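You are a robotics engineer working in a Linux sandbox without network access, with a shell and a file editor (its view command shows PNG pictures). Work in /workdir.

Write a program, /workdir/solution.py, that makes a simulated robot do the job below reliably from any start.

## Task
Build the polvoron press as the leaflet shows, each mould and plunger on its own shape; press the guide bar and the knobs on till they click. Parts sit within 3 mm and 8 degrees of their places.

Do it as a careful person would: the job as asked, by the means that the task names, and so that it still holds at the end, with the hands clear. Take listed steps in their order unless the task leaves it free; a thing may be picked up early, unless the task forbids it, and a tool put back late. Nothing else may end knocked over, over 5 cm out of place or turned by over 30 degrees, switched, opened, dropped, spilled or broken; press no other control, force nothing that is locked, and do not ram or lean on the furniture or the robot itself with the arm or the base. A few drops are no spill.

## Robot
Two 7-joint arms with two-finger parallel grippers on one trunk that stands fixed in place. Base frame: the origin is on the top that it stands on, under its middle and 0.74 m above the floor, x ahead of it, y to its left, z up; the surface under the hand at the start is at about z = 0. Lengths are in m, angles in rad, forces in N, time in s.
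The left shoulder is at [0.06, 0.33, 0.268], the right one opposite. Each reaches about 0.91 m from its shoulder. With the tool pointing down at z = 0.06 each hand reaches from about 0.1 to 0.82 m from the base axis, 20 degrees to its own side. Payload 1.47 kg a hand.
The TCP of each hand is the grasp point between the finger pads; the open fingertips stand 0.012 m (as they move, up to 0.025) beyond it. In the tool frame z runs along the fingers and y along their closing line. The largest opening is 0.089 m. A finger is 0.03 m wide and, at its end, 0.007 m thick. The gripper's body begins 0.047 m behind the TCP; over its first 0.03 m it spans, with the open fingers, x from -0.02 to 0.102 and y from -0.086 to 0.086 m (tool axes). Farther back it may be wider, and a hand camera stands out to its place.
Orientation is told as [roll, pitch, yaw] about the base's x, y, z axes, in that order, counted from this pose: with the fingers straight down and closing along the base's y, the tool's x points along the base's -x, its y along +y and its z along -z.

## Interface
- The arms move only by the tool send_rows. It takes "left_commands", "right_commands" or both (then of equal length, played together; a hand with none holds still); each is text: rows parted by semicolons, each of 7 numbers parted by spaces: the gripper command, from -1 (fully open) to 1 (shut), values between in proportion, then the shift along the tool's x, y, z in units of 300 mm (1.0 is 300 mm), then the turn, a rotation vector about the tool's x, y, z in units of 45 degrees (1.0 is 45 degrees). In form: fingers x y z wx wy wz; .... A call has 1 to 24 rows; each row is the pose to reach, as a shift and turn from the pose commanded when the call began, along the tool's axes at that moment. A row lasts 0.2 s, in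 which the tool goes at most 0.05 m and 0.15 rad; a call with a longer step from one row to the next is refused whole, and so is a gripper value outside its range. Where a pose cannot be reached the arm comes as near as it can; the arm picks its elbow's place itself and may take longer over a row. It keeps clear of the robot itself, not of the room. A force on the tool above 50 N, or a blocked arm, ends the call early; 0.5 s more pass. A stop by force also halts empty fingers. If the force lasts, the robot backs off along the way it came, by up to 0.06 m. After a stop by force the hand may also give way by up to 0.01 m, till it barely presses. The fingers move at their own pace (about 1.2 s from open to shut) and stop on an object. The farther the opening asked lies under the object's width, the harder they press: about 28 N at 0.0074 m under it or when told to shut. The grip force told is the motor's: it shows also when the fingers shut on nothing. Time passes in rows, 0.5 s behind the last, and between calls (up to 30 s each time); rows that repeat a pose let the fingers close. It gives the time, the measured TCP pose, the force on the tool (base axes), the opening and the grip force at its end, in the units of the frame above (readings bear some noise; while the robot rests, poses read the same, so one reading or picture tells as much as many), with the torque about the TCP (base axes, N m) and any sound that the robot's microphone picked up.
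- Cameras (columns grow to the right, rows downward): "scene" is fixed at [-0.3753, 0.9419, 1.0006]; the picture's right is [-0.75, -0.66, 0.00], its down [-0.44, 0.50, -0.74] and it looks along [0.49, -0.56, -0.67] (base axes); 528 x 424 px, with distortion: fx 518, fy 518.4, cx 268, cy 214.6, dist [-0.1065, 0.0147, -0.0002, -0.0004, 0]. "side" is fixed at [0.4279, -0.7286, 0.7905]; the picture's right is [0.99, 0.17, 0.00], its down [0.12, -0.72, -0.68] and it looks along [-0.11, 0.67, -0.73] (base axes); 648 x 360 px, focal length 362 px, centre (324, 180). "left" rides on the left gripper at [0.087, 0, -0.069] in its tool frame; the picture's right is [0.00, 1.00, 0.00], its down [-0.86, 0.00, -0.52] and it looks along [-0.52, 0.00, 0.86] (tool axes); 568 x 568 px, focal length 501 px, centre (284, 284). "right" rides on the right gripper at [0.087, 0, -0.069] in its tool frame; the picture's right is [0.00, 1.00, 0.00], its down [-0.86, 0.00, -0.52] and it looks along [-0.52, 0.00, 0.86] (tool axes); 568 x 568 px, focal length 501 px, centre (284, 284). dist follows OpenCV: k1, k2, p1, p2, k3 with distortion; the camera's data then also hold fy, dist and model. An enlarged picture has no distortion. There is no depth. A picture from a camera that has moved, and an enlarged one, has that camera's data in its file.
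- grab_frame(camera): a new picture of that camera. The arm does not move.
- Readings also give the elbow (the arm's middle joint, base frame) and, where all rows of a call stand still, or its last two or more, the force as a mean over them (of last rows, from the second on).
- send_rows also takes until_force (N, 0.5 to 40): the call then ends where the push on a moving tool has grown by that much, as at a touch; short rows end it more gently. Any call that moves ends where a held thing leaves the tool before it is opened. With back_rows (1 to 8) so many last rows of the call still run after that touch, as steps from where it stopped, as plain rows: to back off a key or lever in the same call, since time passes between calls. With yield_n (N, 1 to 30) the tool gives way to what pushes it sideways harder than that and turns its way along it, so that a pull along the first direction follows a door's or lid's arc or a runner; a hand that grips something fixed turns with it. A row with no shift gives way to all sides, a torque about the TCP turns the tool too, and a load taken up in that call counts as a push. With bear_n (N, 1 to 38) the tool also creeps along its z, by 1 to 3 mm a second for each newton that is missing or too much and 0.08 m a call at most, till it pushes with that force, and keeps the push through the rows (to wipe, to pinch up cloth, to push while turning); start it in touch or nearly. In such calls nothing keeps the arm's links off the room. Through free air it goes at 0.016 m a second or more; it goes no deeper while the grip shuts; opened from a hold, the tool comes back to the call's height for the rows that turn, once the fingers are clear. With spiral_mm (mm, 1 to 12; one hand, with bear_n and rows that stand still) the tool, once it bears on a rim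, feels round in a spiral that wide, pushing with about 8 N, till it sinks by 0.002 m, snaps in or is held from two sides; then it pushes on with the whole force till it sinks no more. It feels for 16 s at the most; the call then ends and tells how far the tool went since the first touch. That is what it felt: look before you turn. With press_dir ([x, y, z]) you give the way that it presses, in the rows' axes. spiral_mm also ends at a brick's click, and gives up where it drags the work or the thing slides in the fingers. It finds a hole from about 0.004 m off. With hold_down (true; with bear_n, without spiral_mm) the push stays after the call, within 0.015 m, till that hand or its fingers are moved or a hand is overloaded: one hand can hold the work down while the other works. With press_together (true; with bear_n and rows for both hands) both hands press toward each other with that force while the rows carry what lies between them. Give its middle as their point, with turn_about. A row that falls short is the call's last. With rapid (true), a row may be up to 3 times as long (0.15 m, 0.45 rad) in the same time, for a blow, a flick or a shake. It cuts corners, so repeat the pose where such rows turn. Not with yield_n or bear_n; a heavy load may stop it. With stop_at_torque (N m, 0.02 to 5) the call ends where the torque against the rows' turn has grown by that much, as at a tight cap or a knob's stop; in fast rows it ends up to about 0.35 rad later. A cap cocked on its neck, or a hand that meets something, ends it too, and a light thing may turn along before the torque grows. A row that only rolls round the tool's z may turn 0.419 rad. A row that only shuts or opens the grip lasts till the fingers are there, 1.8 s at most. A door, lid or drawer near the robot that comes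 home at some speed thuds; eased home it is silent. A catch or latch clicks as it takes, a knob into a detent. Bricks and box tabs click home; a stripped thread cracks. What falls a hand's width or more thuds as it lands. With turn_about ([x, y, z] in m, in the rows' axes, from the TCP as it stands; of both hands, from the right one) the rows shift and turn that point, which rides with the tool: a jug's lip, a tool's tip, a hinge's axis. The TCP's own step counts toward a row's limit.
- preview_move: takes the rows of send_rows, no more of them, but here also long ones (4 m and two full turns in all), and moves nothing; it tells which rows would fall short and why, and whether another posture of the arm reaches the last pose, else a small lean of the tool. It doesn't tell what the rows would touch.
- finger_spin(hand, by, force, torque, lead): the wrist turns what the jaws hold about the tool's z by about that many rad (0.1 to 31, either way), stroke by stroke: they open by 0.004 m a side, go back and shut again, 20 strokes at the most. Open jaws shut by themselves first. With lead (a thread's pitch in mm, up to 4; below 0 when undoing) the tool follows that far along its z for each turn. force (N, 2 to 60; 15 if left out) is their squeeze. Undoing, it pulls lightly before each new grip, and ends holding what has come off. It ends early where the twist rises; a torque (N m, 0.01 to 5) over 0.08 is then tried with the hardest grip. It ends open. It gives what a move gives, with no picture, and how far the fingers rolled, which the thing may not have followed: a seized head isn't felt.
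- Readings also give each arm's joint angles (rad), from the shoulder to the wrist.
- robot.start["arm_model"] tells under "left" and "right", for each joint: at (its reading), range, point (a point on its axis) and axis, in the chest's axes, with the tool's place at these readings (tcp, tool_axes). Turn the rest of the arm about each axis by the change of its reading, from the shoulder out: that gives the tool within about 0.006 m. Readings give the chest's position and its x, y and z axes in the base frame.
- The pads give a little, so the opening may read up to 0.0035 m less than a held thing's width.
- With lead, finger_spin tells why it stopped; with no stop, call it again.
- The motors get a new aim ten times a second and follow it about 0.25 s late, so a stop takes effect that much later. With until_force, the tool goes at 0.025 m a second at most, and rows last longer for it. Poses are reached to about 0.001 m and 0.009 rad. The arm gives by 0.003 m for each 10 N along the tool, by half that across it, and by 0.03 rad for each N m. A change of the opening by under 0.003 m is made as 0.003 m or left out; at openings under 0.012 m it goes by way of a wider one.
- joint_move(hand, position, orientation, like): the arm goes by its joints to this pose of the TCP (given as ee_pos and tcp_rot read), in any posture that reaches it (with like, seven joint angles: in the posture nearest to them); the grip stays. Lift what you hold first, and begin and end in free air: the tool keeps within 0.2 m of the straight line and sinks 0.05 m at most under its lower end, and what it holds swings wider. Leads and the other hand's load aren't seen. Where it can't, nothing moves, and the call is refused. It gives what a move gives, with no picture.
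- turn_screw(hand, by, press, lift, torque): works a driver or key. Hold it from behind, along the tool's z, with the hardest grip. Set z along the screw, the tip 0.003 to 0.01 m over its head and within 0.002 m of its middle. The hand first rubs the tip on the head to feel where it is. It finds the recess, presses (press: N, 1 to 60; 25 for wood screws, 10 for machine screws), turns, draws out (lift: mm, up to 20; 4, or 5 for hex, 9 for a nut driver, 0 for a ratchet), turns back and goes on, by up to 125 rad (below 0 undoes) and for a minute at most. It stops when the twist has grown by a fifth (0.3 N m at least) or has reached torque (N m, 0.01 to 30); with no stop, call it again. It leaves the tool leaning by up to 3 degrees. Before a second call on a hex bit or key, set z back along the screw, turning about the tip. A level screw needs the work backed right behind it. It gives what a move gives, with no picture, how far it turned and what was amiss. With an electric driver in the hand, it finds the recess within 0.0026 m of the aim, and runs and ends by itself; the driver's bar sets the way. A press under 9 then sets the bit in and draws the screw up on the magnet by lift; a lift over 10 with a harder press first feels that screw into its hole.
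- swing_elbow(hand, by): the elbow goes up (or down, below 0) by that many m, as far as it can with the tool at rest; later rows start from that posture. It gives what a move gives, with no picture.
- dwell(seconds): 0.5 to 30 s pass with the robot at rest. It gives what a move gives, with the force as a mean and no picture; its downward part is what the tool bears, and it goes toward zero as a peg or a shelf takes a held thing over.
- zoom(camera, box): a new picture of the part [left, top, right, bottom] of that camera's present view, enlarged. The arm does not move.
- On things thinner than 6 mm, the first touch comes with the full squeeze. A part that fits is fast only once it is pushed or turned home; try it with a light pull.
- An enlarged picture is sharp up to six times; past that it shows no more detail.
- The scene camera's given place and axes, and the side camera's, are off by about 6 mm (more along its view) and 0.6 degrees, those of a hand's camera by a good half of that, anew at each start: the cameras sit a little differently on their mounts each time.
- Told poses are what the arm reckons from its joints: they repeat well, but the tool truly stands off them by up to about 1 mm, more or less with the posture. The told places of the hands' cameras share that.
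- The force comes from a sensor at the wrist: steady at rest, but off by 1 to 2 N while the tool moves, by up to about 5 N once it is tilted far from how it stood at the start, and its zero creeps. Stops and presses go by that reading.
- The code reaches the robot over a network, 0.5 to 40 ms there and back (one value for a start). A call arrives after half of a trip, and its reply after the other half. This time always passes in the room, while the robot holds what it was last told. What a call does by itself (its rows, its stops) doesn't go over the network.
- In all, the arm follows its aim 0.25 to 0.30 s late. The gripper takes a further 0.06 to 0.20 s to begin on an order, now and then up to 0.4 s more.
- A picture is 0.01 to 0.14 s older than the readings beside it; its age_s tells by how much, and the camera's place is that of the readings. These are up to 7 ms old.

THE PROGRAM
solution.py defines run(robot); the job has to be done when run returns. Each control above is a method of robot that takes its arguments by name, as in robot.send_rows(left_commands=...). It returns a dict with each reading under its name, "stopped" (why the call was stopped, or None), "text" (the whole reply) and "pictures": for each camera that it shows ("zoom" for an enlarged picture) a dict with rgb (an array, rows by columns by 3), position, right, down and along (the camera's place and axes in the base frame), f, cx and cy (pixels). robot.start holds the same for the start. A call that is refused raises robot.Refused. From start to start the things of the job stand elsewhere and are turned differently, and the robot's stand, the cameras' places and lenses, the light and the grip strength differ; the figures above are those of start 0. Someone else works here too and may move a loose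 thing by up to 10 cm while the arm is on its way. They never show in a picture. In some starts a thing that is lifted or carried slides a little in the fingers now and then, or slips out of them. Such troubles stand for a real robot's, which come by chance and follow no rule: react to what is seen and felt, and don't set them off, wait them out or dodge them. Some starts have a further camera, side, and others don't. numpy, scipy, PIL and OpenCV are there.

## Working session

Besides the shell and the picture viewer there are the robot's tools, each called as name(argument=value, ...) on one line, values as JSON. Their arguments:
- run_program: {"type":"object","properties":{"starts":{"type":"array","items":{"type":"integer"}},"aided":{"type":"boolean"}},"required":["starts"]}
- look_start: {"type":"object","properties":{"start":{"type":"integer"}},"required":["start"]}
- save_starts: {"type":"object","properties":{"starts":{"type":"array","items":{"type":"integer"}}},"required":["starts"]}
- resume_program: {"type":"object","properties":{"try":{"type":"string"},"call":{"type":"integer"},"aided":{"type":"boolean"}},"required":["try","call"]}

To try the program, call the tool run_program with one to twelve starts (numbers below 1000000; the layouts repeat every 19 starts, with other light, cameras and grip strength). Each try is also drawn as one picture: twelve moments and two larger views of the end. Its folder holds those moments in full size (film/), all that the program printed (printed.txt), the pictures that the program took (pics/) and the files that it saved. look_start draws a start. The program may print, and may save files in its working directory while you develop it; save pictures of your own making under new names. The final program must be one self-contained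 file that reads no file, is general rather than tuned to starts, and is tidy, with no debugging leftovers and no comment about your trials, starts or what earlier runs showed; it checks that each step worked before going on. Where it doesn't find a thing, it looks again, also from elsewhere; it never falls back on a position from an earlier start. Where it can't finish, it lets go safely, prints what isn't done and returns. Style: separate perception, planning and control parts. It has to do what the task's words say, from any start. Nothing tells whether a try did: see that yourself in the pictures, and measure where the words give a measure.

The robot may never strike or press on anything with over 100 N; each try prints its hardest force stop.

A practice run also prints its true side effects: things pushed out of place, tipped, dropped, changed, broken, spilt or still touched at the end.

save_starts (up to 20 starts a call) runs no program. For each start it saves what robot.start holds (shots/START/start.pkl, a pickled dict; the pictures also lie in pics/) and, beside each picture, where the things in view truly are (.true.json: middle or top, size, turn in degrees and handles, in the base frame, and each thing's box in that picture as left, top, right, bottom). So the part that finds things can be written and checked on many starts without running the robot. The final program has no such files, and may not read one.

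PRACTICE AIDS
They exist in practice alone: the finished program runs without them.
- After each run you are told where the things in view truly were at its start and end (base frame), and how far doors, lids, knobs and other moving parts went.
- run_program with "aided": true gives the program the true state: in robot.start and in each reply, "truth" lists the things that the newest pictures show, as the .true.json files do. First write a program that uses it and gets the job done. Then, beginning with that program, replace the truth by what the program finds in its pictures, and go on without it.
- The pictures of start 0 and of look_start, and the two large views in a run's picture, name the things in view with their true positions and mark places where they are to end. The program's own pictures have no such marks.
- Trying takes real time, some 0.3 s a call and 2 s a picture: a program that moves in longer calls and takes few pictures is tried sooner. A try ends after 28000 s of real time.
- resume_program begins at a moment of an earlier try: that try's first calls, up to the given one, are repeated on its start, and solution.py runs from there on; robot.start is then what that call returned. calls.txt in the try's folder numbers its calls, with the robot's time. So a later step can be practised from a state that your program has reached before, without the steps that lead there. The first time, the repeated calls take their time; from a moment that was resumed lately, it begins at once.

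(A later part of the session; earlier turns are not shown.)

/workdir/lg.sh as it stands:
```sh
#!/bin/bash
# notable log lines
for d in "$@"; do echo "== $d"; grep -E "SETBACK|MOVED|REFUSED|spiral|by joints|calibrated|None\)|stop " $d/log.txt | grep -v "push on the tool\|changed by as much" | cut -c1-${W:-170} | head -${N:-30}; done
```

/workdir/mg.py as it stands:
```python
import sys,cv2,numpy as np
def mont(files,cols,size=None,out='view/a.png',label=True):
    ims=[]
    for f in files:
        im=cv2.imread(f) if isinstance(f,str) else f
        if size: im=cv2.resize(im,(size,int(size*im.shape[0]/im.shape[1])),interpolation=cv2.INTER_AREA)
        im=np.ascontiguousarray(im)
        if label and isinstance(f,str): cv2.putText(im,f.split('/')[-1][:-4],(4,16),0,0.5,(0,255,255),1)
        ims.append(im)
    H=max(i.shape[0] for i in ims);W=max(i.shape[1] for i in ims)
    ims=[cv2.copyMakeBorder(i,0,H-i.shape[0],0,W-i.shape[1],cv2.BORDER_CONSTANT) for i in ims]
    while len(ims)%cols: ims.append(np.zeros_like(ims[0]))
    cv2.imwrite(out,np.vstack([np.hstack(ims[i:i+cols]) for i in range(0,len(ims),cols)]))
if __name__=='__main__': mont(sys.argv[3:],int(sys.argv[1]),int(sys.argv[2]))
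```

run_program(starts=[44,45,46,47,48,49,50,51,52,53,54,55], aided=true)

```text
start 44: the program ran to its end; ended at 651 s after 606 calls; force stops 0; side effects: none; picture: runs/012_start44/film.png
truly, at the start (base frame, m): press bed middle [0.361, -0.009, 0.055], turned -88.0 degrees; round mould middle [0.254, 0.207, 0.016], turned 158.0 degrees; round plunger middle [0.249, -0.337, 0.043], turned 162.0 degrees; square mould middle [0.217, 0.272, 0.016], turned 175.0 degrees; square plunger middle [0.311, -0.23, 0.043], turned -116.0 degrees; oval mould middle [0.453, 0.229, 0.016], turned -67.0 degrees; oval plunger middle [0.142, -0.229, 0.039], turned -38.0 degrees; triangular mould middle [0.383, 0.235, 0.016], turned -46.0 degrees; triangular plunger middle [0.375, -0.327, 0.043], turned 143.0 degrees; six-sided mould middle [0.305, 0.31, 0.016], turned -75.0 degrees; six-sided plunger middle [0.402, -0.267, 0.043], turned -85.0 degrees; red knob middle [0.411, 0.388, 0.014], turned -90.0 degrees; blue knob middle [0.22, 0.353, 0.014], turned -32.0 degrees; yellow knob middle [0.467, 0.388, 0.014], turned -90.0 degrees; green knob middle [0.299, 0.388, 0.014], turned -90.0 degrees; purple knob middle [0.355, 0.388, 0.014], turned -90.0 degrees
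truly, at the end (base frame, m): press bed middle [0.361, -0.01, 0.055], turned -88.0 degrees; round mould middle [0.357, 0.094, 0.032], turned 159.0 degrees; round plunger middle [0.358, 0.094, 0.064], turned -136.0 degrees; square mould middle [0.359, 0.042, 0.032], turned 92.0 degrees; square plunger middle [0.359, 0.041, 0.064], turned -88.0 degrees; oval mould middle [0.361, -0.009, 0.032], turned -88.0 degrees; oval plunger middle [0.362, -0.009, 0.064], turned -88.0 degrees; triangular mould middle [0.367, -0.061, 0.032], turned -88.0 degrees; triangular plunger middle [0.361, -0.065, 0.064], turned 152.0 degrees; six-sided mould middle [0.365, -0.114, 0.032], turned -28.0 degrees; six-sided plunger middle [0.365, -0.114, 0.064], turned -88.0 degrees; red knob middle [0.358, 0.094, 0.103], turned -135.0 degrees; blue knob middle [0.359, 0.041, 0.103], turned -90.0 degrees; yellow knob middle [0.362, -0.009, 0.103], turned -133.0 degrees; green knob middle [0.363, -0.061, 0.103], turned -158.0 degrees; purple knob middle [0.365, -0.114, 0.103], turned -163.0 degrees

start 45: the program ran to its end; ended at 428 s after 432 calls; force stops 1, the hardest at 62 N; side effects: none; picture: runs/012_start45/film.png
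truly, at the start (base frame, m): press bed middle [0.332, 0.133, 0.055], turned -175.0 degrees; round mould middle [0.482, 0.495, 0.016], turned 97.0 degrees; round plunger middle [0.484, 0.028, 0.039], turned -117.0 degrees; square mould middle [0.211, 0.349, 0.012], turned -150.0 degrees; square plunger middle [0.374, -0.037, 0.043], turned -92.0 degrees; oval mould middle [0.468, 0.428, 0.016], turned -12.0 degrees; oval plunger middle [0.115, -0.009, 0.039], turned -40.0 degrees; triangular mould middle [0.437, 0.329, 0.012], turned 110.0 degrees; triangular plunger middle [0.426, -0.022, 0.043], turned 105.0 degrees; six-sided mould middle [0.245, 0.484, 0.016], turned 128.0 degrees; six-sided plunger middle [0.476, -0.123, 0.043], turned -94.0 degrees; red knob middle [0.411, 0.588, 0.014], turned -90.0 degrees; blue knob middle [0.13, 0.642, 0.01], turned -130.0 degrees; yellow knob middle [0.467, 0.588, 0.014], turned -90.0 degrees; green knob middle [0.299, 0.588, 0.014], turned -90.0 degrees; purple knob middle [0.355, 0.588, 0.014], turned -90.0 degrees
truly, at the end (base frame, m): press bed middle [0.332, 0.133, 0.055], turned -175.0 degrees; round mould middle [0.436, 0.141, 0.032], turned 53.0 degrees; round plunger middle [0.489, -0.018, 0.015], turned 166.0 degrees; square mould middle [0.384, 0.137, 0.032], turned 4.0 degrees; square plunger middle [0.374, -0.037, 0.043], turned -92.0 degrees; oval mould middle [0.332, 0.133, 0.032], turned 5.0 degrees; oval plunger middle [0.332, 0.133, 0.064], turned 5.0 degrees; triangular mould middle [0.276, 0.131, 0.032], turned 65.0 degrees; triangular plunger middle [0.426, -0.022, 0.043], turned 105.0 degrees; six-sided mould middle [0.229, 0.124, 0.032], turned 65.0 degrees; six-sided plunger middle [0.228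, 0.124, 0.064], turned -115.0 degrees; red knob middle [0.411, 0.588, 0.014], turned -90.0 degrees; blue knob middle [0.13, 0.642, 0.01], turned -130.0 degrees; yellow knob middle [0.467, 0.588, 0.014], turned -90.0 degrees; green knob middle [0.299, 0.588, 0.014], turned -90.0 degrees; purple knob middle [0.355, 0.588, 0.014], turned -90.0 degrees
Not done: round plunger

start 46: the program ran to its end; ended at 626 s after 621 calls; force stops 0; side effects: none; picture: runs/012_start46/film.png
truly, at the start (base frame, m): press bed middle [0.319, -0.144, 0.055], turned -5.0 degrees; round mould middle [0.446, 0.118, 0.016], turned 39.0 degrees; round plunger middle [0.314, -0.421, 0.043], turned 44.0 degrees; square mould middle [0.321, 0.122, 0.016], turned -103.0 degrees; square plunger middle [0.473, -0.307, 0.043], turned 1.0 degrees; oval mould middle [0.438, 0.221, 0.016], turned 111.0 degrees; oval plunger middle [0.296, -0.361, 0.043], turned 149.0 degrees; triangular mould middle [0.295, 0.029, 0.012], turned -134.0 degrees; triangular plunger middle [0.475, -0.408, 0.043], turned -10.0 degrees; six-sided mould middle [0.274, 0.216, 0.016], turned 43.0 degrees; six-sided plunger middle [0.395, -0.361, 0.043], turned 27.0 degrees; red knob middle [0.411, 0.288, 0.014], turned -90.0 degrees; blue knob middle [0.083, 0.217, 0.01], turned -119.0 degrees; yellow knob middle [0.467, 0.288, 0.014], turned -90.0 degrees; green knob middle [0.299, 0.288, 0.014], turned -90.0 degrees; purple knob middle [0.355, 0.288, 0.014], turned -90.0 degrees
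truly, at the end (base frame, m): press bed middle [0.319, -0.145, 0.055], turned -5.0 degrees; round mould middle [0.216, -0.135, 0.032], turned 33.0 degrees; round plunger middle [0.216, -0.135, 0.064], turned 115.0 degrees; square mould middle [0.268, -0.14, 0.032], turned -94.0 degrees; square plunger middle [0.268, -0.14, 0.064], turned -4.0 degrees; oval mould middle [0.32, -0.145, 0.032], turned -4.0 degrees; oval plunger middle [0.32, -0.146, 0.064], turned 175.0 degrees; triangular mould middle [0.375, -0.152, 0.032], turned -125.0 degrees; triangular plunger middle [0.373, -0.146, 0.064], turned -6.0 degrees; six-sided mould middle [0.423, -0.154, 0.032], turned -65.0 degrees; six-sided plunger middle [0.424, -0.154, 0.064], turned 55.0 degrees; red knob middle [0.216, -0.135, 0.103], turned -155.0 degrees; blue knob middle [0.083, 0.217, 0.01], turned -119.0 degrees; yellow knob middle [0.32, -0.146, 0.103], turned -140.0 degrees; green knob middle [0.372, -0.15, 0.103], turned -140.0 degrees; purple knob middle [0.424, -0.154, 0.103], turned -140.0 degrees
Not done: blue knob

start 47: the program ran to its end; ended at 603 s after 558 calls; force stops 0; side effects: none; picture: runs/012_start47/film.png
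truly, at the start (base frame, m): press bed middle [0.352, -0.125, 0.055], turned -5.0 degrees; round mould middle [0.32, 0.205, 0.016], turned 174.0 degrees; round plunger middle [0.455, -0.248, 0.039], turned -132.0 degrees; square mould middle [0.24, 0.107, 0.016], turned -42.0 degrees; square plunger middle [0.488, -0.351, 0.043], turned -38.0 degrees; oval mould middle [0.245, 0.193, 0.016], turned -32.0 degrees; oval plunger middle [0.281, -0.365, 0.043], turned 56.0 degrees; triangular mould middle [0.444, 0.032, 0.012], turned 169.0 degrees; triangular plunger middle [0.469, -0.437, 0.043], turned -132.0 degrees; six-sided mould middle [0.36, 0.134, 0.016], turned -52.0 degrees; six-sided plunger middle [0.39, -0.334, 0.043], turned 40.0 degrees; red knob middle [0.411, 0.288, 0.014], turned -90.0 degrees; blue knob middle [0.117, 0.232, 0.01], turned 137.0 degrees; yellow knob middle [0.467, 0.288, 0.014], turned -90.0 degrees; green knob middle [0.299, 0.288, 0.014], turned -90.0 degrees; purple knob middle [0.355, 0.288, 0.014], turned -90.0 degrees
truly, at the end (base frame, m): press bed middle [0.352, -0.125, 0.055], turned -5.0 degrees; round mould middle [0.248, -0.115, 0.032], turned 137.0 degrees; round plunger middle [0.248, -0.115, 0.064], turned -93.0 degrees; square mould middle [0.3, -0.12, 0.032], turned -96.0 degrees; square plunger middle [0.3, -0.12, 0.064], turned -6.0 degrees; oval mould middle [0.352, -0.125, 0.032], turned -5.0 degrees; oval plunger middle [0.352, -0.125, 0.064], turned 174.0 degrees; triangular mould middle [0.4, -0.132, 0.032], turned 115.0 degrees; triangular plunger middle [0.407, -0.133, 0.064], turned -125.0 degrees; six-sided mould middle [0.455, -0.135, 0.032], turned -66.0 degrees; six-sided plunger middle [0.455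, -0.135, 0.064], turned 54.0 degrees; red knob middle [0.248, -0.115, 0.103], turned -155.0 degrees; blue knob middle [0.3, -0.12, 0.103], turned 131.0 degrees; yellow knob middle [0.352, -0.125, 0.103], turned -140.0 degrees; green knob middle [0.404, -0.13, 0.103], turned -141.0 degrees; purple knob middle [0.455, -0.135, 0.103], turned -141.0 degrees

start 48: the program ran to its end; ended at 416 s after 413 calls; force stops 0; side effects: none; picture: runs/012_start48/film.png
truly, at the start (base frame, m): press bed middle [0.328, -0.226, 0.055], turned 176.0 degrees; round mould middle [0.43, 0.009, 0.016], turned -122.0 degrees; round plunger middle [0.302, -0.493, 0.043], turned 170.0 degrees; square mould middle [0.297, 0.09, 0.016], turned 147.0 degrees; square plunger middle [0.352, -0.429, 0.043], turned 122.0 degrees; oval mould middle [0.225, 0.111, 0.016], turned 128.0 degrees; oval plunger middle [0.212, -0.464, 0.043], turned -133.0 degrees; triangular mould middle [0.407, 0.119, 0.016], turned -119.0 degrees; triangular plunger middle [0.418, -0.466, 0.043], turned 46.0 degrees; six-sided mould middle [0.353, 0.014, 0.016], turned -25.0 degrees; six-sided plunger middle [0.485, -0.346, 0.039], turned -76.0 degrees; red knob middle [0.411, 0.188, 0.014], turned -90.0 degrees; blue knob middle [0.085, 0.197, 0.01], turned 80.0 degrees; yellow knob middle [0.467, 0.188, 0.014], turned -90.0 degrees; green knob middle [0.299, 0.188, 0.014], turned -90.0 degrees; purple knob middle [0.355, 0.188, 0.014], turned -90.0 degrees
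truly, at the end (base frame, m): press bed middle [0.328, -0.226, 0.055], turned 176.0 degrees; round mould middle [0.432, -0.234, 0.032], turned -157.0 degrees; round plunger middle [0.433, -0.234, 0.064], turned -135.0 degrees; square mould middle [0.381, -0.23, 0.032], turned 176.0 degrees; square plunger middle [0.381, -0.23, 0.064], turned 176.0 degrees; oval mould middle [0.329, -0.227, 0.032], turned -4.0 degrees; oval plunger middle [0.329, -0.227, 0.064], turned -4.0 degrees; triangular mould middle [0.277, -0.227, 0.032], turned 176.0 degrees; triangular plunger middle [0.273, -0.22, 0.064], turned 56.0 degrees; six-sided mould middle [0.224, -0.219, 0.032], turned -64.0 degrees; six-sided plunger middle [0.225, -0.219, 0.064], turned -125.0 degrees; red knob middle [0.411, 0.188, 0.014], turned -90.0 degrees; blue knob middle [0.085, 0.197, 0.01], turned 80.0 degrees; yellow knob middle [0.467, 0.188, 0.014], turned -90.0 degrees; green knob middle [0.299, 0.188, 0.014], turned -90.0 degrees; purple knob middle [0.355, 0.188, 0.014], turned -90.0 degrees
Not done: guide bar

start 49: the program ran to its end; ended at 445 s after 424 calls; force stops 0; side effects: none; picture: runs/012_start49/film.png
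truly, at the start (base frame, m): press bed middle [0.339, -0.202, 0.055], turned 54.0 degrees; round mould middle [0.485, 0.024, 0.016], turned -45.0 degrees; round plunger middle [0.265, -0.535, 0.043], turned 110.0 degrees; square mould middle [0.229, 0.117, 0.016], turned 15.0 degrees; square plunger middle [0.414, -0.421, 0.043], turned 151.0 degrees; oval mould middle [0.44, 0.112, 0.016], turned 53.0 degrees; oval plunger middle [0.168, -0.477, 0.039], turned -94.0 degrees; triangular mould middle [0.365, 0.001, 0.016], turned 110.0 degrees; triangular plunger middle [0.357, -0.522, 0.043], turned -1.0 degrees; six-sided mould middle [0.339, 0.091, 0.016], turned 118.0 degrees; six-sided plunger middle [0.313, -0.465, 0.043], turned 160.0 degrees; red knob middle [0.411, 0.188, 0.014], turned -90.0 degrees; blue knob middle [0.122, 0.212, 0.01], turned 120.0 degrees; yellow knob middle [0.467, 0.188, 0.014], turned -90.0 degrees; green knob middle [0.299, 0.188, 0.014], turned -90.0 degrees; purple knob middle [0.355, 0.188, 0.014], turned -90.0 degrees
truly, at the end (base frame, m): press bed middle [0.339, -0.202, 0.055], turned 54.0 degrees; round mould middle [0.279, -0.286, 0.032], turned -148.0 degrees; round plunger middle [0.279, -0.286, 0.064], turned 164.0 degrees; square mould middle [0.31, -0.244, 0.032], turned -36.0 degrees; square plunger middle [0.31, -0.244, 0.064], turned 144.0 degrees; oval mould middle [0.339, -0.201, 0.032], turned 54.0 degrees; oval plunger middle [0.339, -0.201, 0.064], turned 54.0 degrees; triangular mould middle [0.367, -0.157, 0.032], turned 54.0 degrees; triangular plunger middle [0.367, -0.157, 0.064], turned 54.0 degrees; six-sided mould middle [0.401, -0.117, 0.032], turned 114.0 degrees; six-sided plunger middle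 [0.401, -0.117, 0.064], turned -126.0 degrees; red knob middle [0.411, 0.188, 0.014], turned -90.0 degrees; blue knob middle [0.122, 0.212, 0.01], turned 120.0 degrees; yellow knob middle [0.467, 0.188, 0.014], turned -90.0 degrees; green knob middle [0.299, 0.188, 0.014], turned -90.0 degrees; purple knob middle [0.355, 0.188, 0.014], turned -90.0 degrees
Not done: guide bar

start 50: the program ran to its end; ended at 529 s after 525 calls; force stops 0; side effects: none; picture: runs/012_start50/film.png
truly, at the start (base frame, m): press bed middle [0.329, -0.047, 0.055], turned 2.0 degrees; round mould middle [0.427, 0.122, 0.016], turned 102.0 degrees; round plunger middle [0.217, -0.243, 0.039], turned -13.0 degrees; square mould middle [0.371, 0.207, 0.016], turned -14.0 degrees; square plunger middle [0.331, -0.322, 0.043], turned -123.0 degrees; oval mould middle [0.474, 0.204, 0.016], turned 63.0 degrees; oval plunger middle [0.249, -0.307, 0.043], turned -110.0 degrees; triangular mould middle [0.341, 0.115, 0.016], turned 61.0 degrees; triangular plunger middle [0.339, -0.412, 0.043], turned 138.0 degrees; six-sided mould middle [0.237, 0.229, 0.016], turned -158.0 degrees; six-sided plunger middle [0.449, -0.248, 0.039], turned 155.0 degrees; red knob middle [0.411, 0.288, 0.014], turned -90.0 degrees; blue knob middle [0.076, 0.189, 0.01], turned 179.0 degrees; yellow knob middle [0.467, 0.288, 0.014], turned -90.0 degrees; green knob middle [0.299, 0.288, 0.014], turned -90.0 degrees; purple knob middle [0.355, 0.288, 0.014], turned -90.0 degrees
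truly, at the end (base frame, m): press bed middle [0.329, -0.047, 0.055], turned 2.0 degrees; round mould middle [0.225, -0.051, 0.032], turned 74.0 degrees; round plunger middle [0.225, -0.051, 0.064], turned -10.0 degrees; square mould middle [0.277, -0.049, 0.032], turned -87.0 degrees; square plunger middle [0.352, -0.296, 0.019], turned 105.0 degrees; oval mould middle [0.329, -0.047, 0.032], turned 2.0 degrees; oval plunger middle [0.33, -0.047, 0.064], turned 2.0 degrees; triangular mould middle [0.381, -0.041, 0.032], turned 2.0 degrees; triangular plunger middle [0.385, -0.046, 0.064], turned -118.0 degrees; six-sided mould middle [0.433, -0.043, 0.032], turned 122.0 degrees; six-sided plunger middle [0.433, -0.043, 0.064], turned -117.0 degrees; red knob middle [0.411, 0.288, 0.014], turned -90.0 degrees; blue knob middle [0.076, 0.189, 0.01], turned 179.0 degrees; yellow knob middle [0.467, 0.288, 0.014], turned -90.0 degrees; green knob middle [0.299, 0.288, 0.014], turned -90.0 degrees; purple knob middle [0.355, 0.288, 0.014], turned -90.0 degrees
Not done: square plunger

start 51: the program ran to its end; ended at 623 s after 582 calls; force stops 0; side effects: none; picture: runs/012_start51/film.png
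truly, at the start (base frame, m): press bed middle [0.371, -0.1, 0.055], turned -95.0 degrees; round mould middle [0.455, 0.135, 0.016], turned -90.0 degrees; round plunger middle [0.224, -0.244, 0.039], turned 58.0 degrees; square mould middle [0.233, 0.039, 0.012], turned -54.0 degrees; square plunger middle [0.47, -0.424, 0.043], turned 24.0 degrees; oval mould middle [0.225, 0.154, 0.016], turned 105.0 degrees; oval plunger middle [0.24, -0.384, 0.043], turned 134.0 degrees; triangular mould middle [0.327, 0.12, 0.016], turned -171.0 degrees; triangular plunger middle [0.466, -0.33, 0.043], turned 0.0 degrees; six-sided mould middle [0.394, 0.108, 0.016], turned -32.0 degrees; six-sided plunger middle [0.302, -0.368, 0.043], turned 27.0 degrees; red knob middle [0.411, 0.288, 0.014], turned -90.0 degrees; blue knob middle [0.234, 0.299, 0.014], turned 65.0 degrees; yellow knob middle [0.467, 0.288, 0.014], turned -90.0 degrees; green knob middle [0.299, 0.288, 0.014], turned -90.0 degrees; purple knob middle [0.355, 0.288, 0.014], turned -90.0 degrees
truly, at the end (base frame, m): press bed middle [0.371, -0.1, 0.055], turned -95.0 degrees; round mould middle [0.38, 0.003, 0.032], turned -96.0 degrees; round plunger middle [0.38, 0.003, 0.064], turned 82.0 degrees; square mould middle [0.376, -0.048, 0.032], turned -95.0 degrees; square plunger middle [0.376, -0.049, 0.064], turned 86.0 degrees; oval mould middle [0.371, -0.1, 0.032], turned 84.0 degrees; oval plunger middle [0.372, -0.101, 0.064], turned 85.0 degrees; triangular mould middle [0.364, -0.155, 0.032], turned 145.0 degrees; triangular plunger middle [0.365, -0.147, 0.064], turned 24.0 degrees; six-sided mould middle [0.362, -0.204, 0.032], turned -35.0 degrees; six-sided plunger middle [0.362, -0.203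, 0.064], turned 85.0 degrees; red knob middle [0.38, 0.003, 0.103], turned -125.0 degrees; blue knob middle [0.376, -0.049, 0.103], turned 20.0 degrees; yellow knob middle [0.372, -0.101, 0.103], turned -140.0 degrees; green knob middle [0.366, -0.151, 0.103], turned -140.0 degrees; purple knob middle [0.362, -0.203, 0.103], turned -140.0 degrees

start 52: the program ran to its end; ended at 636 s after 600 calls; force stops 0; side effects: none; picture: runs/012_start52/film.png
truly, at the start (base frame, m): press bed middle [0.362, -0.007, 0.055], turned -93.0 degrees; round mould middle [0.207, 0.143, 0.012], turned 17.0 degrees; round plunger middle [0.338, -0.324, 0.043], turned 4.0 degrees; square mould middle [0.226, 0.303, 0.016], turned 151.0 degrees; square plunger middle [0.488, -0.159, 0.039], turned 86.0 degrees; oval mould middle [0.447, 0.25, 0.016], turned -12.0 degrees; oval plunger middle [0.123, -0.232, 0.039], turned 63.0 degrees; triangular mould middle [0.311, 0.202, 0.016], turned -120.0 degrees; triangular plunger middle [0.47, -0.305, 0.043], turned -22.0 degrees; six-sided mould middle [0.305, 0.31, 0.016], turned -75.0 degrees; six-sided plunger middle [0.392, -0.314, 0.043], turned -151.0 degrees; red knob middle [0.411, 0.388, 0.014], turned -90.0 degrees; blue knob middle [0.231, 0.425, 0.014], turned -116.0 degrees; yellow knob middle [0.467, 0.388, 0.014], turned -90.0 degrees; green knob middle [0.299, 0.388, 0.014], turned -90.0 degrees; purple knob middle [0.355, 0.388, 0.014], turned -90.0 degrees
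truly, at the end (base frame, m): press bed middle [0.362, -0.007, 0.055], turned -93.0 degrees; round mould middle [0.367, 0.097, 0.032], turned 21.0 degrees; round plunger middle [0.367, 0.097, 0.064], turned 61.0 degrees; square mould middle [0.364, 0.046, 0.032], turned 88.0 degrees; square plunger middle [0.364, 0.046, 0.064], turned 88.0 degrees; oval mould middle [0.362, -0.006, 0.032], turned -93.0 degrees; oval plunger middle [0.362, -0.006, 0.064], turned 88.0 degrees; triangular mould middle [0.364, -0.059, 0.032], turned -93.0 degrees; triangular plunger middle [0.358, -0.056, 0.064], turned 27.0 degrees; six-sided mould middle [0.358, -0.111, 0.032], turned 147.0 degrees; six-sided plunger middle [0.358, -0.11, 0.064], turned -93.0 degrees; red knob middle [0.367, 0.097, 0.103], turned -138.0 degrees; blue knob middle [0.364, 0.046, 0.103], turned 163.0 degrees; yellow knob middle [0.362, -0.006, 0.103], turned -138.0 degrees; green knob middle [0.36, -0.059, 0.103], turned -153.0 degrees; purple knob middle [0.358, -0.11, 0.103], turned -153.0 degrees

start 53: the program ran to its end; ended at 642 s after 601 calls; force stops 0; side effects: none; picture: runs/012_start53/film.png
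truly, at the start (base frame, m): press bed middle [0.285, -0.105, 0.055], turned 74.0 degrees; round mould middle [0.433, 0.181, 0.016], turned -158.0 degrees; round plunger middle [0.287, -0.401, 0.043], turned 3.0 degrees; square mould middle [0.197, 0.207, 0.016], turned 109.0 degrees; square plunger middle [0.408, -0.419, 0.043], turned 49.0 degrees; oval mould middle [0.355, 0.21, 0.016], turned -30.0 degrees; oval plunger middle [0.201, -0.319, 0.043], turned 109.0 degrees; triangular mould middle [0.36, 0.107, 0.016], turned -74.0 degrees; triangular plunger middle [0.348, -0.409, 0.043], turned 156.0 degrees; six-sided mould middle [0.279, 0.221, 0.016], turned -74.0 degrees; six-sided plunger middle [0.301, -0.316, 0.043], turned -85.0 degrees; red knob middle [0.361, 0.288, 0.014], turned -90.0 degrees; blue knob middle [0.121, 0.177, 0.01], turned 29.0 degrees; yellow knob middle [0.417, 0.288, 0.014], turned -90.0 degrees; green knob middle [0.249, 0.288, 0.014], turned -90.0 degrees; purple knob middle [0.305, 0.288, 0.014], turned -90.0 degrees
truly, at the end (base frame, m): press bed middle [0.285, -0.105, 0.055], turned 74.0 degrees; round mould middle [0.257, -0.205, 0.032], turned -174.0 degrees; round plunger middle [0.257, -0.205, 0.064], turned 62.0 degrees; square mould middle [0.271, -0.155, 0.032], turned 74.0 degrees; square plunger middle [0.271, -0.156, 0.064], turned 73.0 degrees; oval mould middle [0.286, -0.105, 0.032], turned -106.0 degrees; oval plunger middle [0.286, -0.105, 0.064], turned 76.0 degrees; triangular mould middle [0.303, -0.053, 0.032], turned -46.0 degrees; triangular plunger middle [0.3, -0.059, 0.064], turned -166.0 degrees; six-sided mould middle [0.314, -0.005, 0.032], turned -166.0 degrees; six-sided plunger middle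 [0.315, -0.005, 0.064], turned -46.0 degrees; red knob middle [0.257, -0.205, 0.103], turned -151.0 degrees; blue knob middle [0.271, -0.156, 0.103], turned 42.0 degrees; yellow knob middle [0.286, -0.105, 0.103], turned -150.0 degrees; green knob middle [0.299, -0.056, 0.103], turned -136.0 degrees; purple knob middle [0.315, -0.005, 0.103], turned -136.0 degrees

start 54: the program ran to its end; ended at 583 s after 556 calls; force stops 0; side effects: none; picture: runs/012_start54/film.png
truly, at the start (base frame, m): press bed middle [0.298, -0.114, 0.055], turned 149.0 degrees; round mould middle [0.439, 0.043, 0.012], turned 2.0 degrees; round plunger middle [0.222, -0.271, 0.039], turned -10.0 degrees; square mould middle [0.361, 0.118, 0.016], turned 160.0 degrees; square plunger middle [0.495, -0.258, 0.039], turned -14.0 degrees; oval mould middle [0.428, 0.166, 0.016], turned -179.0 degrees; oval plunger middle [0.245, -0.386, 0.043], turned 83.0 degrees; triangular mould middle [0.25, 0.223, 0.016], turned -102.0 degrees; triangular plunger middle [0.461, -0.428, 0.043], turned -107.0 degrees; six-sided mould middle [0.329, 0.225, 0.016], turned -66.0 degrees; six-sided plunger middle [0.356, -0.324, 0.043], turned 102.0 degrees; red knob middle [0.411, 0.288, 0.014], turned -90.0 degrees; blue knob middle [0.114, 0.22, 0.01], turned -34.0 degrees; yellow knob middle [0.467, 0.288, 0.014], turned -90.0 degrees; green knob middle [0.299, 0.288, 0.014], turned -90.0 degrees; purple knob middle [0.355, 0.288, 0.014], turned -90.0 degrees
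truly, at the end (base frame, m): press bed middle [0.298, -0.114, 0.055], turned 149.0 degrees; round mould middle [0.388, -0.168, 0.032], turned -30.0 degrees; round plunger middle [0.387, -0.168, 0.064], turned 95.0 degrees; square mould middle [0.343, -0.141, 0.032], turned 59.0 degrees; square plunger middle [0.344, -0.141, 0.064], turned 59.0 degrees; oval mould middle [0.298, -0.114, 0.032], turned 149.0 degrees; oval plunger middle [0.298, -0.114, 0.064], turned 149.0 degrees; triangular mould middle [0.258, -0.088, 0.032], turned -91.0 degrees; triangular plunger middle [0.257, -0.088, 0.064], turned -91.0 degrees; six-sided mould middle [0.209, -0.061, 0.032], turned -91.0 degrees; six-sided plunger middle [0.209, -0.061, 0.064], turned 149.0 degrees; red knob middle [0.387, -0.168, 0.103], turned -136.0 degrees; blue knob middle [0.344, -0.141, 0.103], turned -35.0 degrees; yellow knob middle [0.298, -0.114, 0.103], turned -150.0 degrees; green knob middle [0.253, -0.088, 0.103], turned -151.0 degrees; purple knob middle [0.209, -0.061, 0.103], turned -152.0 degrees

start 55: the program ran to its end; ended at 135 s after 149 calls; force stops 0; side effects: none; picture: runs/012_start55/film.png
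truly, at the start (base frame, m): press bed middle [0.366, -0.109, 0.055], turned -91.0 degrees; round mould middle [0.461, 0.228, 0.016], turned 78.0 degrees; round plunger middle [0.306, -0.402, 0.043], turned -130.0 degrees; square mould middle [0.233, 0.23, 0.016], turned 164.0 degrees; square plunger middle [0.304, -0.325, 0.043], turned -93.0 degrees; oval mould middle [0.473, 0.046, 0.012], turned -115.0 degrees; oval plunger middle [0.222, -0.362, 0.043], turned -49.0 degrees; triangular mould middle [0.243, 0.141, 0.016], turned -97.0 degrees; triangular plunger middle [0.259, -0.241, 0.039], turned 103.0 degrees; six-sided mould middle [0.49, 0.115, 0.016], turned -171.0 degrees; six-sided plunger middle [0.39, -0.397, 0.043], turned -159.0 degrees; red knob middle [0.411, 0.288, 0.014], turned -90.0 degrees; blue knob middle [0.056, 0.215, 0.01], turned -101.0 degrees; yellow knob middle [0.467, 0.288, 0.014], turned -90.0 degrees; green knob middle [0.299, 0.288, 0.014], turned -90.0 degrees; purple knob middle [0.355, 0.288, 0.014], turned -90.0 degrees
truly, at the end (base frame, m): press bed middle [0.366, -0.109, 0.055], turned -91.0 degrees; round mould middle [0.461, 0.228, 0.016], turned 78.0 degrees; round plunger middle [0.306, -0.402, 0.043], turned -130.0 degrees; square mould middle [0.233, 0.23, 0.016], turned 164.0 degrees; square plunger middle [0.304, -0.325, 0.043], turned -93.0 degrees; oval mould middle [0.366, -0.109, 0.032], turned -91.0 degrees; oval plunger middle [0.222, -0.362, 0.043], turned -49.0 degrees; triangular mould middle [0.243, 0.141, 0.016], turned -97.0 degrees; triangular plunger middle [0.259, -0.241, 0.039], turned 103.0 degrees; six-sided mould middle [0.49, 0.115, 0.016], turned -171.0 degrees; six-sided plunger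 middle [0.39, -0.397, 0.043], turned -159.0 degrees; red knob middle [0.411, 0.288, 0.014], turned -90.0 degrees; blue knob middle [0.056, 0.215, 0.01], turned -101.0 degrees; yellow knob middle [0.467, 0.288, 0.014], turned -90.0 degrees; green knob middle [0.299, 0.288, 0.014], turned -90.0 degrees; purple knob middle [0.355, 0.288, 0.014], turned -90.0 degrees
Not done: six-sided mould
```

```bash
cd /workdir; for s in 45 46 48 49 50 55; do N=12 W=150 ./lg.sh runs/012_start$s | grep -v calibrated; done; for s in 44 47 51 52 53 54; do N=6 W=120 ./lg.sh runs/012_start$s | grep -v calibrated; done
```

```text
== runs/012_start45
[17s c13] REFUSED joint_move it found no way there; nothing moved
[21s c15]    stop joint_move stopped (left hand): the force on the tool passed its limit at 62 N (the readings are from after the stop) (ha
[310s c299]    MOVED round plunger [484.  28.  39.] [489. -18.  15.] tilt 101
[310s c299]    stop send_rows stopped in row 3 (left hand): the held thing left the tool; the commanded pose is now the measured one
[311s c300] SETBACK round plunger it slipped out of the fingers
[350s c341] REFUSED joint_move it found no way there; nothing moved
[411s c411] REFUSED joint_move it found no way there; nothing moved
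== runs/012_start46
[201s c190]    MOVED square mould [321. 122.  16.] [300. 143.  16.] tilt 0
[202s c191]    MOVED square mould [300. 143.  16.] [253. 189.  16.] tilt 0
[202s c193] SETBACK square mould it is not where it was
[563s c545] SETBACK blue knob it is not where it was
[578s c562] SETBACK blue knob it is not where it was
[592s c579] SETBACK blue knob it is not where it was
[606s c596] SETBACK blue knob it is not where it was
[621s c613] SETBACK blue knob it is not where it was
== runs/012_start48
[30s c22] REFUSED joint_move it found no way there; nothing moved
[35s c23] REFUSED joint_move it found no way there; nothing moved
[43s c31] REFUSED joint_move it found no way there; nothing moved
[381s c359] SETBACK guide bar there is no way to take it
[390s c370] SETBACK guide bar there is no way to take it
[396s c380] SETBACK guide bar there is no way to take it
[403s c390] SETBACK guide bar there is no way to take it
[409s c400] SETBACK guide bar there is no way to take it
== runs/012_start49
[41s c34] REFUSED joint_move it found no way there; nothing moved
[408s c372] SETBACK guide bar there is no way to take it
[417s c383] SETBACK guide bar there is no way to take it
[424s c393] SETBACK guide bar there is no way to take it
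[430s c403] SETBACK guide bar there is no way to take it
[438s c413] SETBACK guide bar there is no way to take it
== runs/012_start50
[279s c268]    MOVED six-sided plunger [ 450. -247.   39.] [ 452. -243.   39.] tilt 0
[279s c268]    stop send_rows stopped in row 3 (right hand): the held thing left the tool; the commanded pose is now the measured one
[281s c269] SETBACK six-sided plunger it slipped out of the fingers
[392s c374]    MOVED square plunger [ 331. -321.   43.] [ 352. -296.   19.] tilt 95
[392s c374]    stop send_rows stopped in row 3 (right hand): the held thing left the tool; the commanded pose is now the measured one
[393s c375] SETBACK square plunger it slipped out of the fingers
[439s c428] REFUSED joint_move it found no way there; nothing moved
[506s c501] REFUSED joint_move it found no way there; nothing moved
== runs/012_start55
[114s c112] SETBACK six-sided mould there is no way to take it
[121s c121] SETBACK six-sided mould there is no way to take it
[124s c128] SETBACK six-sided mould there is no way to take it
[128s c135] SETBACK six-sided mould there is no way to take it
[131s c142] SETBACK six-sided mould there is no way to take it
== runs/012_start44
[270s c259]    MOVED six-sided plunger [ 402. -267.   43.] [ 408. -269.   43.] tilt 0
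[270s c259]    stop send_rows stopped in row 3 (right hand): the held thing left the tool; the commanded pose is now the
[271s c260] SETBACK six-sided plunger it slipped out of the fingers
== runs/012_start47
== runs/012_start51
[514s c488]    stop send_rows stopped in row 6 (left hand): it sank and bears again, or is held from two sides; the comm
[514s c489]   spiral -0.5 [-0.2  0.   0.8]
== runs/012_start52
[116s c112]    MOVED six-sided mould [305. 311.  16.] [404. 311.  28.] tilt 137
[116s c112]    stop send_rows stopped in row 3 (left hand): the held thing left the tool; the commanded pose is now the 
[117s c113]    MOVED six-sided mould [404. 311.  28.] [467. 279.  16.] tilt 0
[117s c113] SETBACK six-sided mould it slipped out of the fingers
== runs/012_start53
[86s c83]    MOVED oval mould [355. 210.  16.] [407. 236.  16.] tilt 0
[87s c84]    MOVED oval mould [407. 236.  16.] [422. 243.  16.] tilt 0
[87s c86] SETBACK oval mould it is not where it was
[603s c563] SETBACK blue knob the fingers did not get it squarely
== runs/012_start54
```

```bash
cd /workdir && head -8 runs/012_start45/log.txt | cut -c1-330; sed -n '1,17p' runs/012_start45/calls.txt | tr '\n' ';'; echo; grep -B3 -m2 "SETBACK blue" runs/012_start46/log.txt | cut -c1-150; for s in 48 49; do grep -o "('guide bar[^)]*)" runs/012_start$s/log.txt; done; grep survey runs/012_start55/log.txt | cut -c1-300; ls runs/012_start45/film | head -20 | tr '\n' ' '; python3 mg.py 3 480 $(ls runs/012_start46/*gone.png | head -1) $(ls runs/012_start45/*findz.png | head -1) $(ls runs/012_start50/*findz.png | tail -1)  $(ls runs/012_start48/*find.png | head -1) $(ls runs/012_start49/*find.png | head -1) $(ls runs/012_start55/*find.png | head -1)
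```

```text
[17s c13] REFUSED joint_move it found no way there; nothing moved
[21s c15]    stop joint_move stopped (left hand): the force on the tool passed its limit at 62 N (the readings are from after the stop) (ha
[21s c15]    * joint_move {'stops so far': '1, the hardest at 62 N', 'stopped (left hand)': 'the force on the tool passed its limit at 62 N (the readings are from after the stop) (hand on the other arm); the commanded pose is now the measured one'}
[21s c15] calibrated right 4 0.94 (331.8 133.4 0.0 y-175.4 t0.0) (-1.3 -0.3 3.9 y-0.1 t0.1)
[24s c16]    * joint_move {'stops so far': '1, the hardest at 62 N'}
[27s c17]    * joint_move {'stops so far': '1, the hardest at 62 N'}
[28s c18]    * dwell {'stops so far': '1, the hardest at 62 N'}
[30s c21]    * joint_move {'stops so far': '1, the hardest at 62 N'}
1 1.5 s joint_move;2 2.2 s send_rows;3 3.2 s dwell;4 3.3 s grab_frame;5 7.0 s joint_move;6 13.1 s joint_move;7 14.1 s dwell;8 14.1 s zoom;9 14.1 s zoom;10 16.0 s joint_move;11 17.0 s dwell;12 17.0 s zoom;13 17.0 s zoom;14 19.9 s send_rows;15 21.4 s joint_move;16 24.2 s joint_move;17 27.4 s joint_move;
[553s c535] plan blue knob left 5.43 (81.2 214.7 -5.4 y-0.0 t0.0) 105.0 115.0 pitch 0.5
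[561s c541]   confirm 0.96 (83.3 217.0 -0.7 y-0.0 t0.0)
[563s c544]   confirm 0.0 (83.3 216.3 0.2 y-0.0 t0.0)
[563s c545] SETBACK blue knob it is not where it was
--
[568s c553] plan blue knob left 5.42 (82.9 215.7 -2.6 y-0.0 t0.0) 105.0 115.0 pitch 0.5
[576s c558]   confirm 0.99 (83.2 216.5 -0.5 y-0.0 t0.0)
[578s c561]   confirm 0.0 (83.4 216.2 0.2 y-0.0 t0.0)
[578s c562] SETBACK blue knob it is not where it was
('guide bar', '(330.1 -189.1 9.7 y176.0 t1.0)
('guide bar', '(368.8 -222.9 12.0 y54.9 t0.8)
[85s c84] survey [('oval mould', '(472.9 45.5 -0.0 y64.7 t0.0)'), ('six-sided mould', '(489.6 114.9 5.0 y8.8 t0.0)'), ('round mould', '(460.8 227.7 4.4 y0.0 t0.0)'), ('triangular mould', '(238.9 140.7 4.3 y22.8 t0.0)'), ('square mould', '(232.9 229.6 4.1 y73.5 t0.0)'), ('oval plunger', '(222.7 -362.
00_0s.png 01_27s.png 02_53s.png 03_78s.png 04_102s.png 05_127s.png 06_151s.png 07_187s.png 08_232s.png 09_288s.png 10_357s.png 11_428s.png 
```

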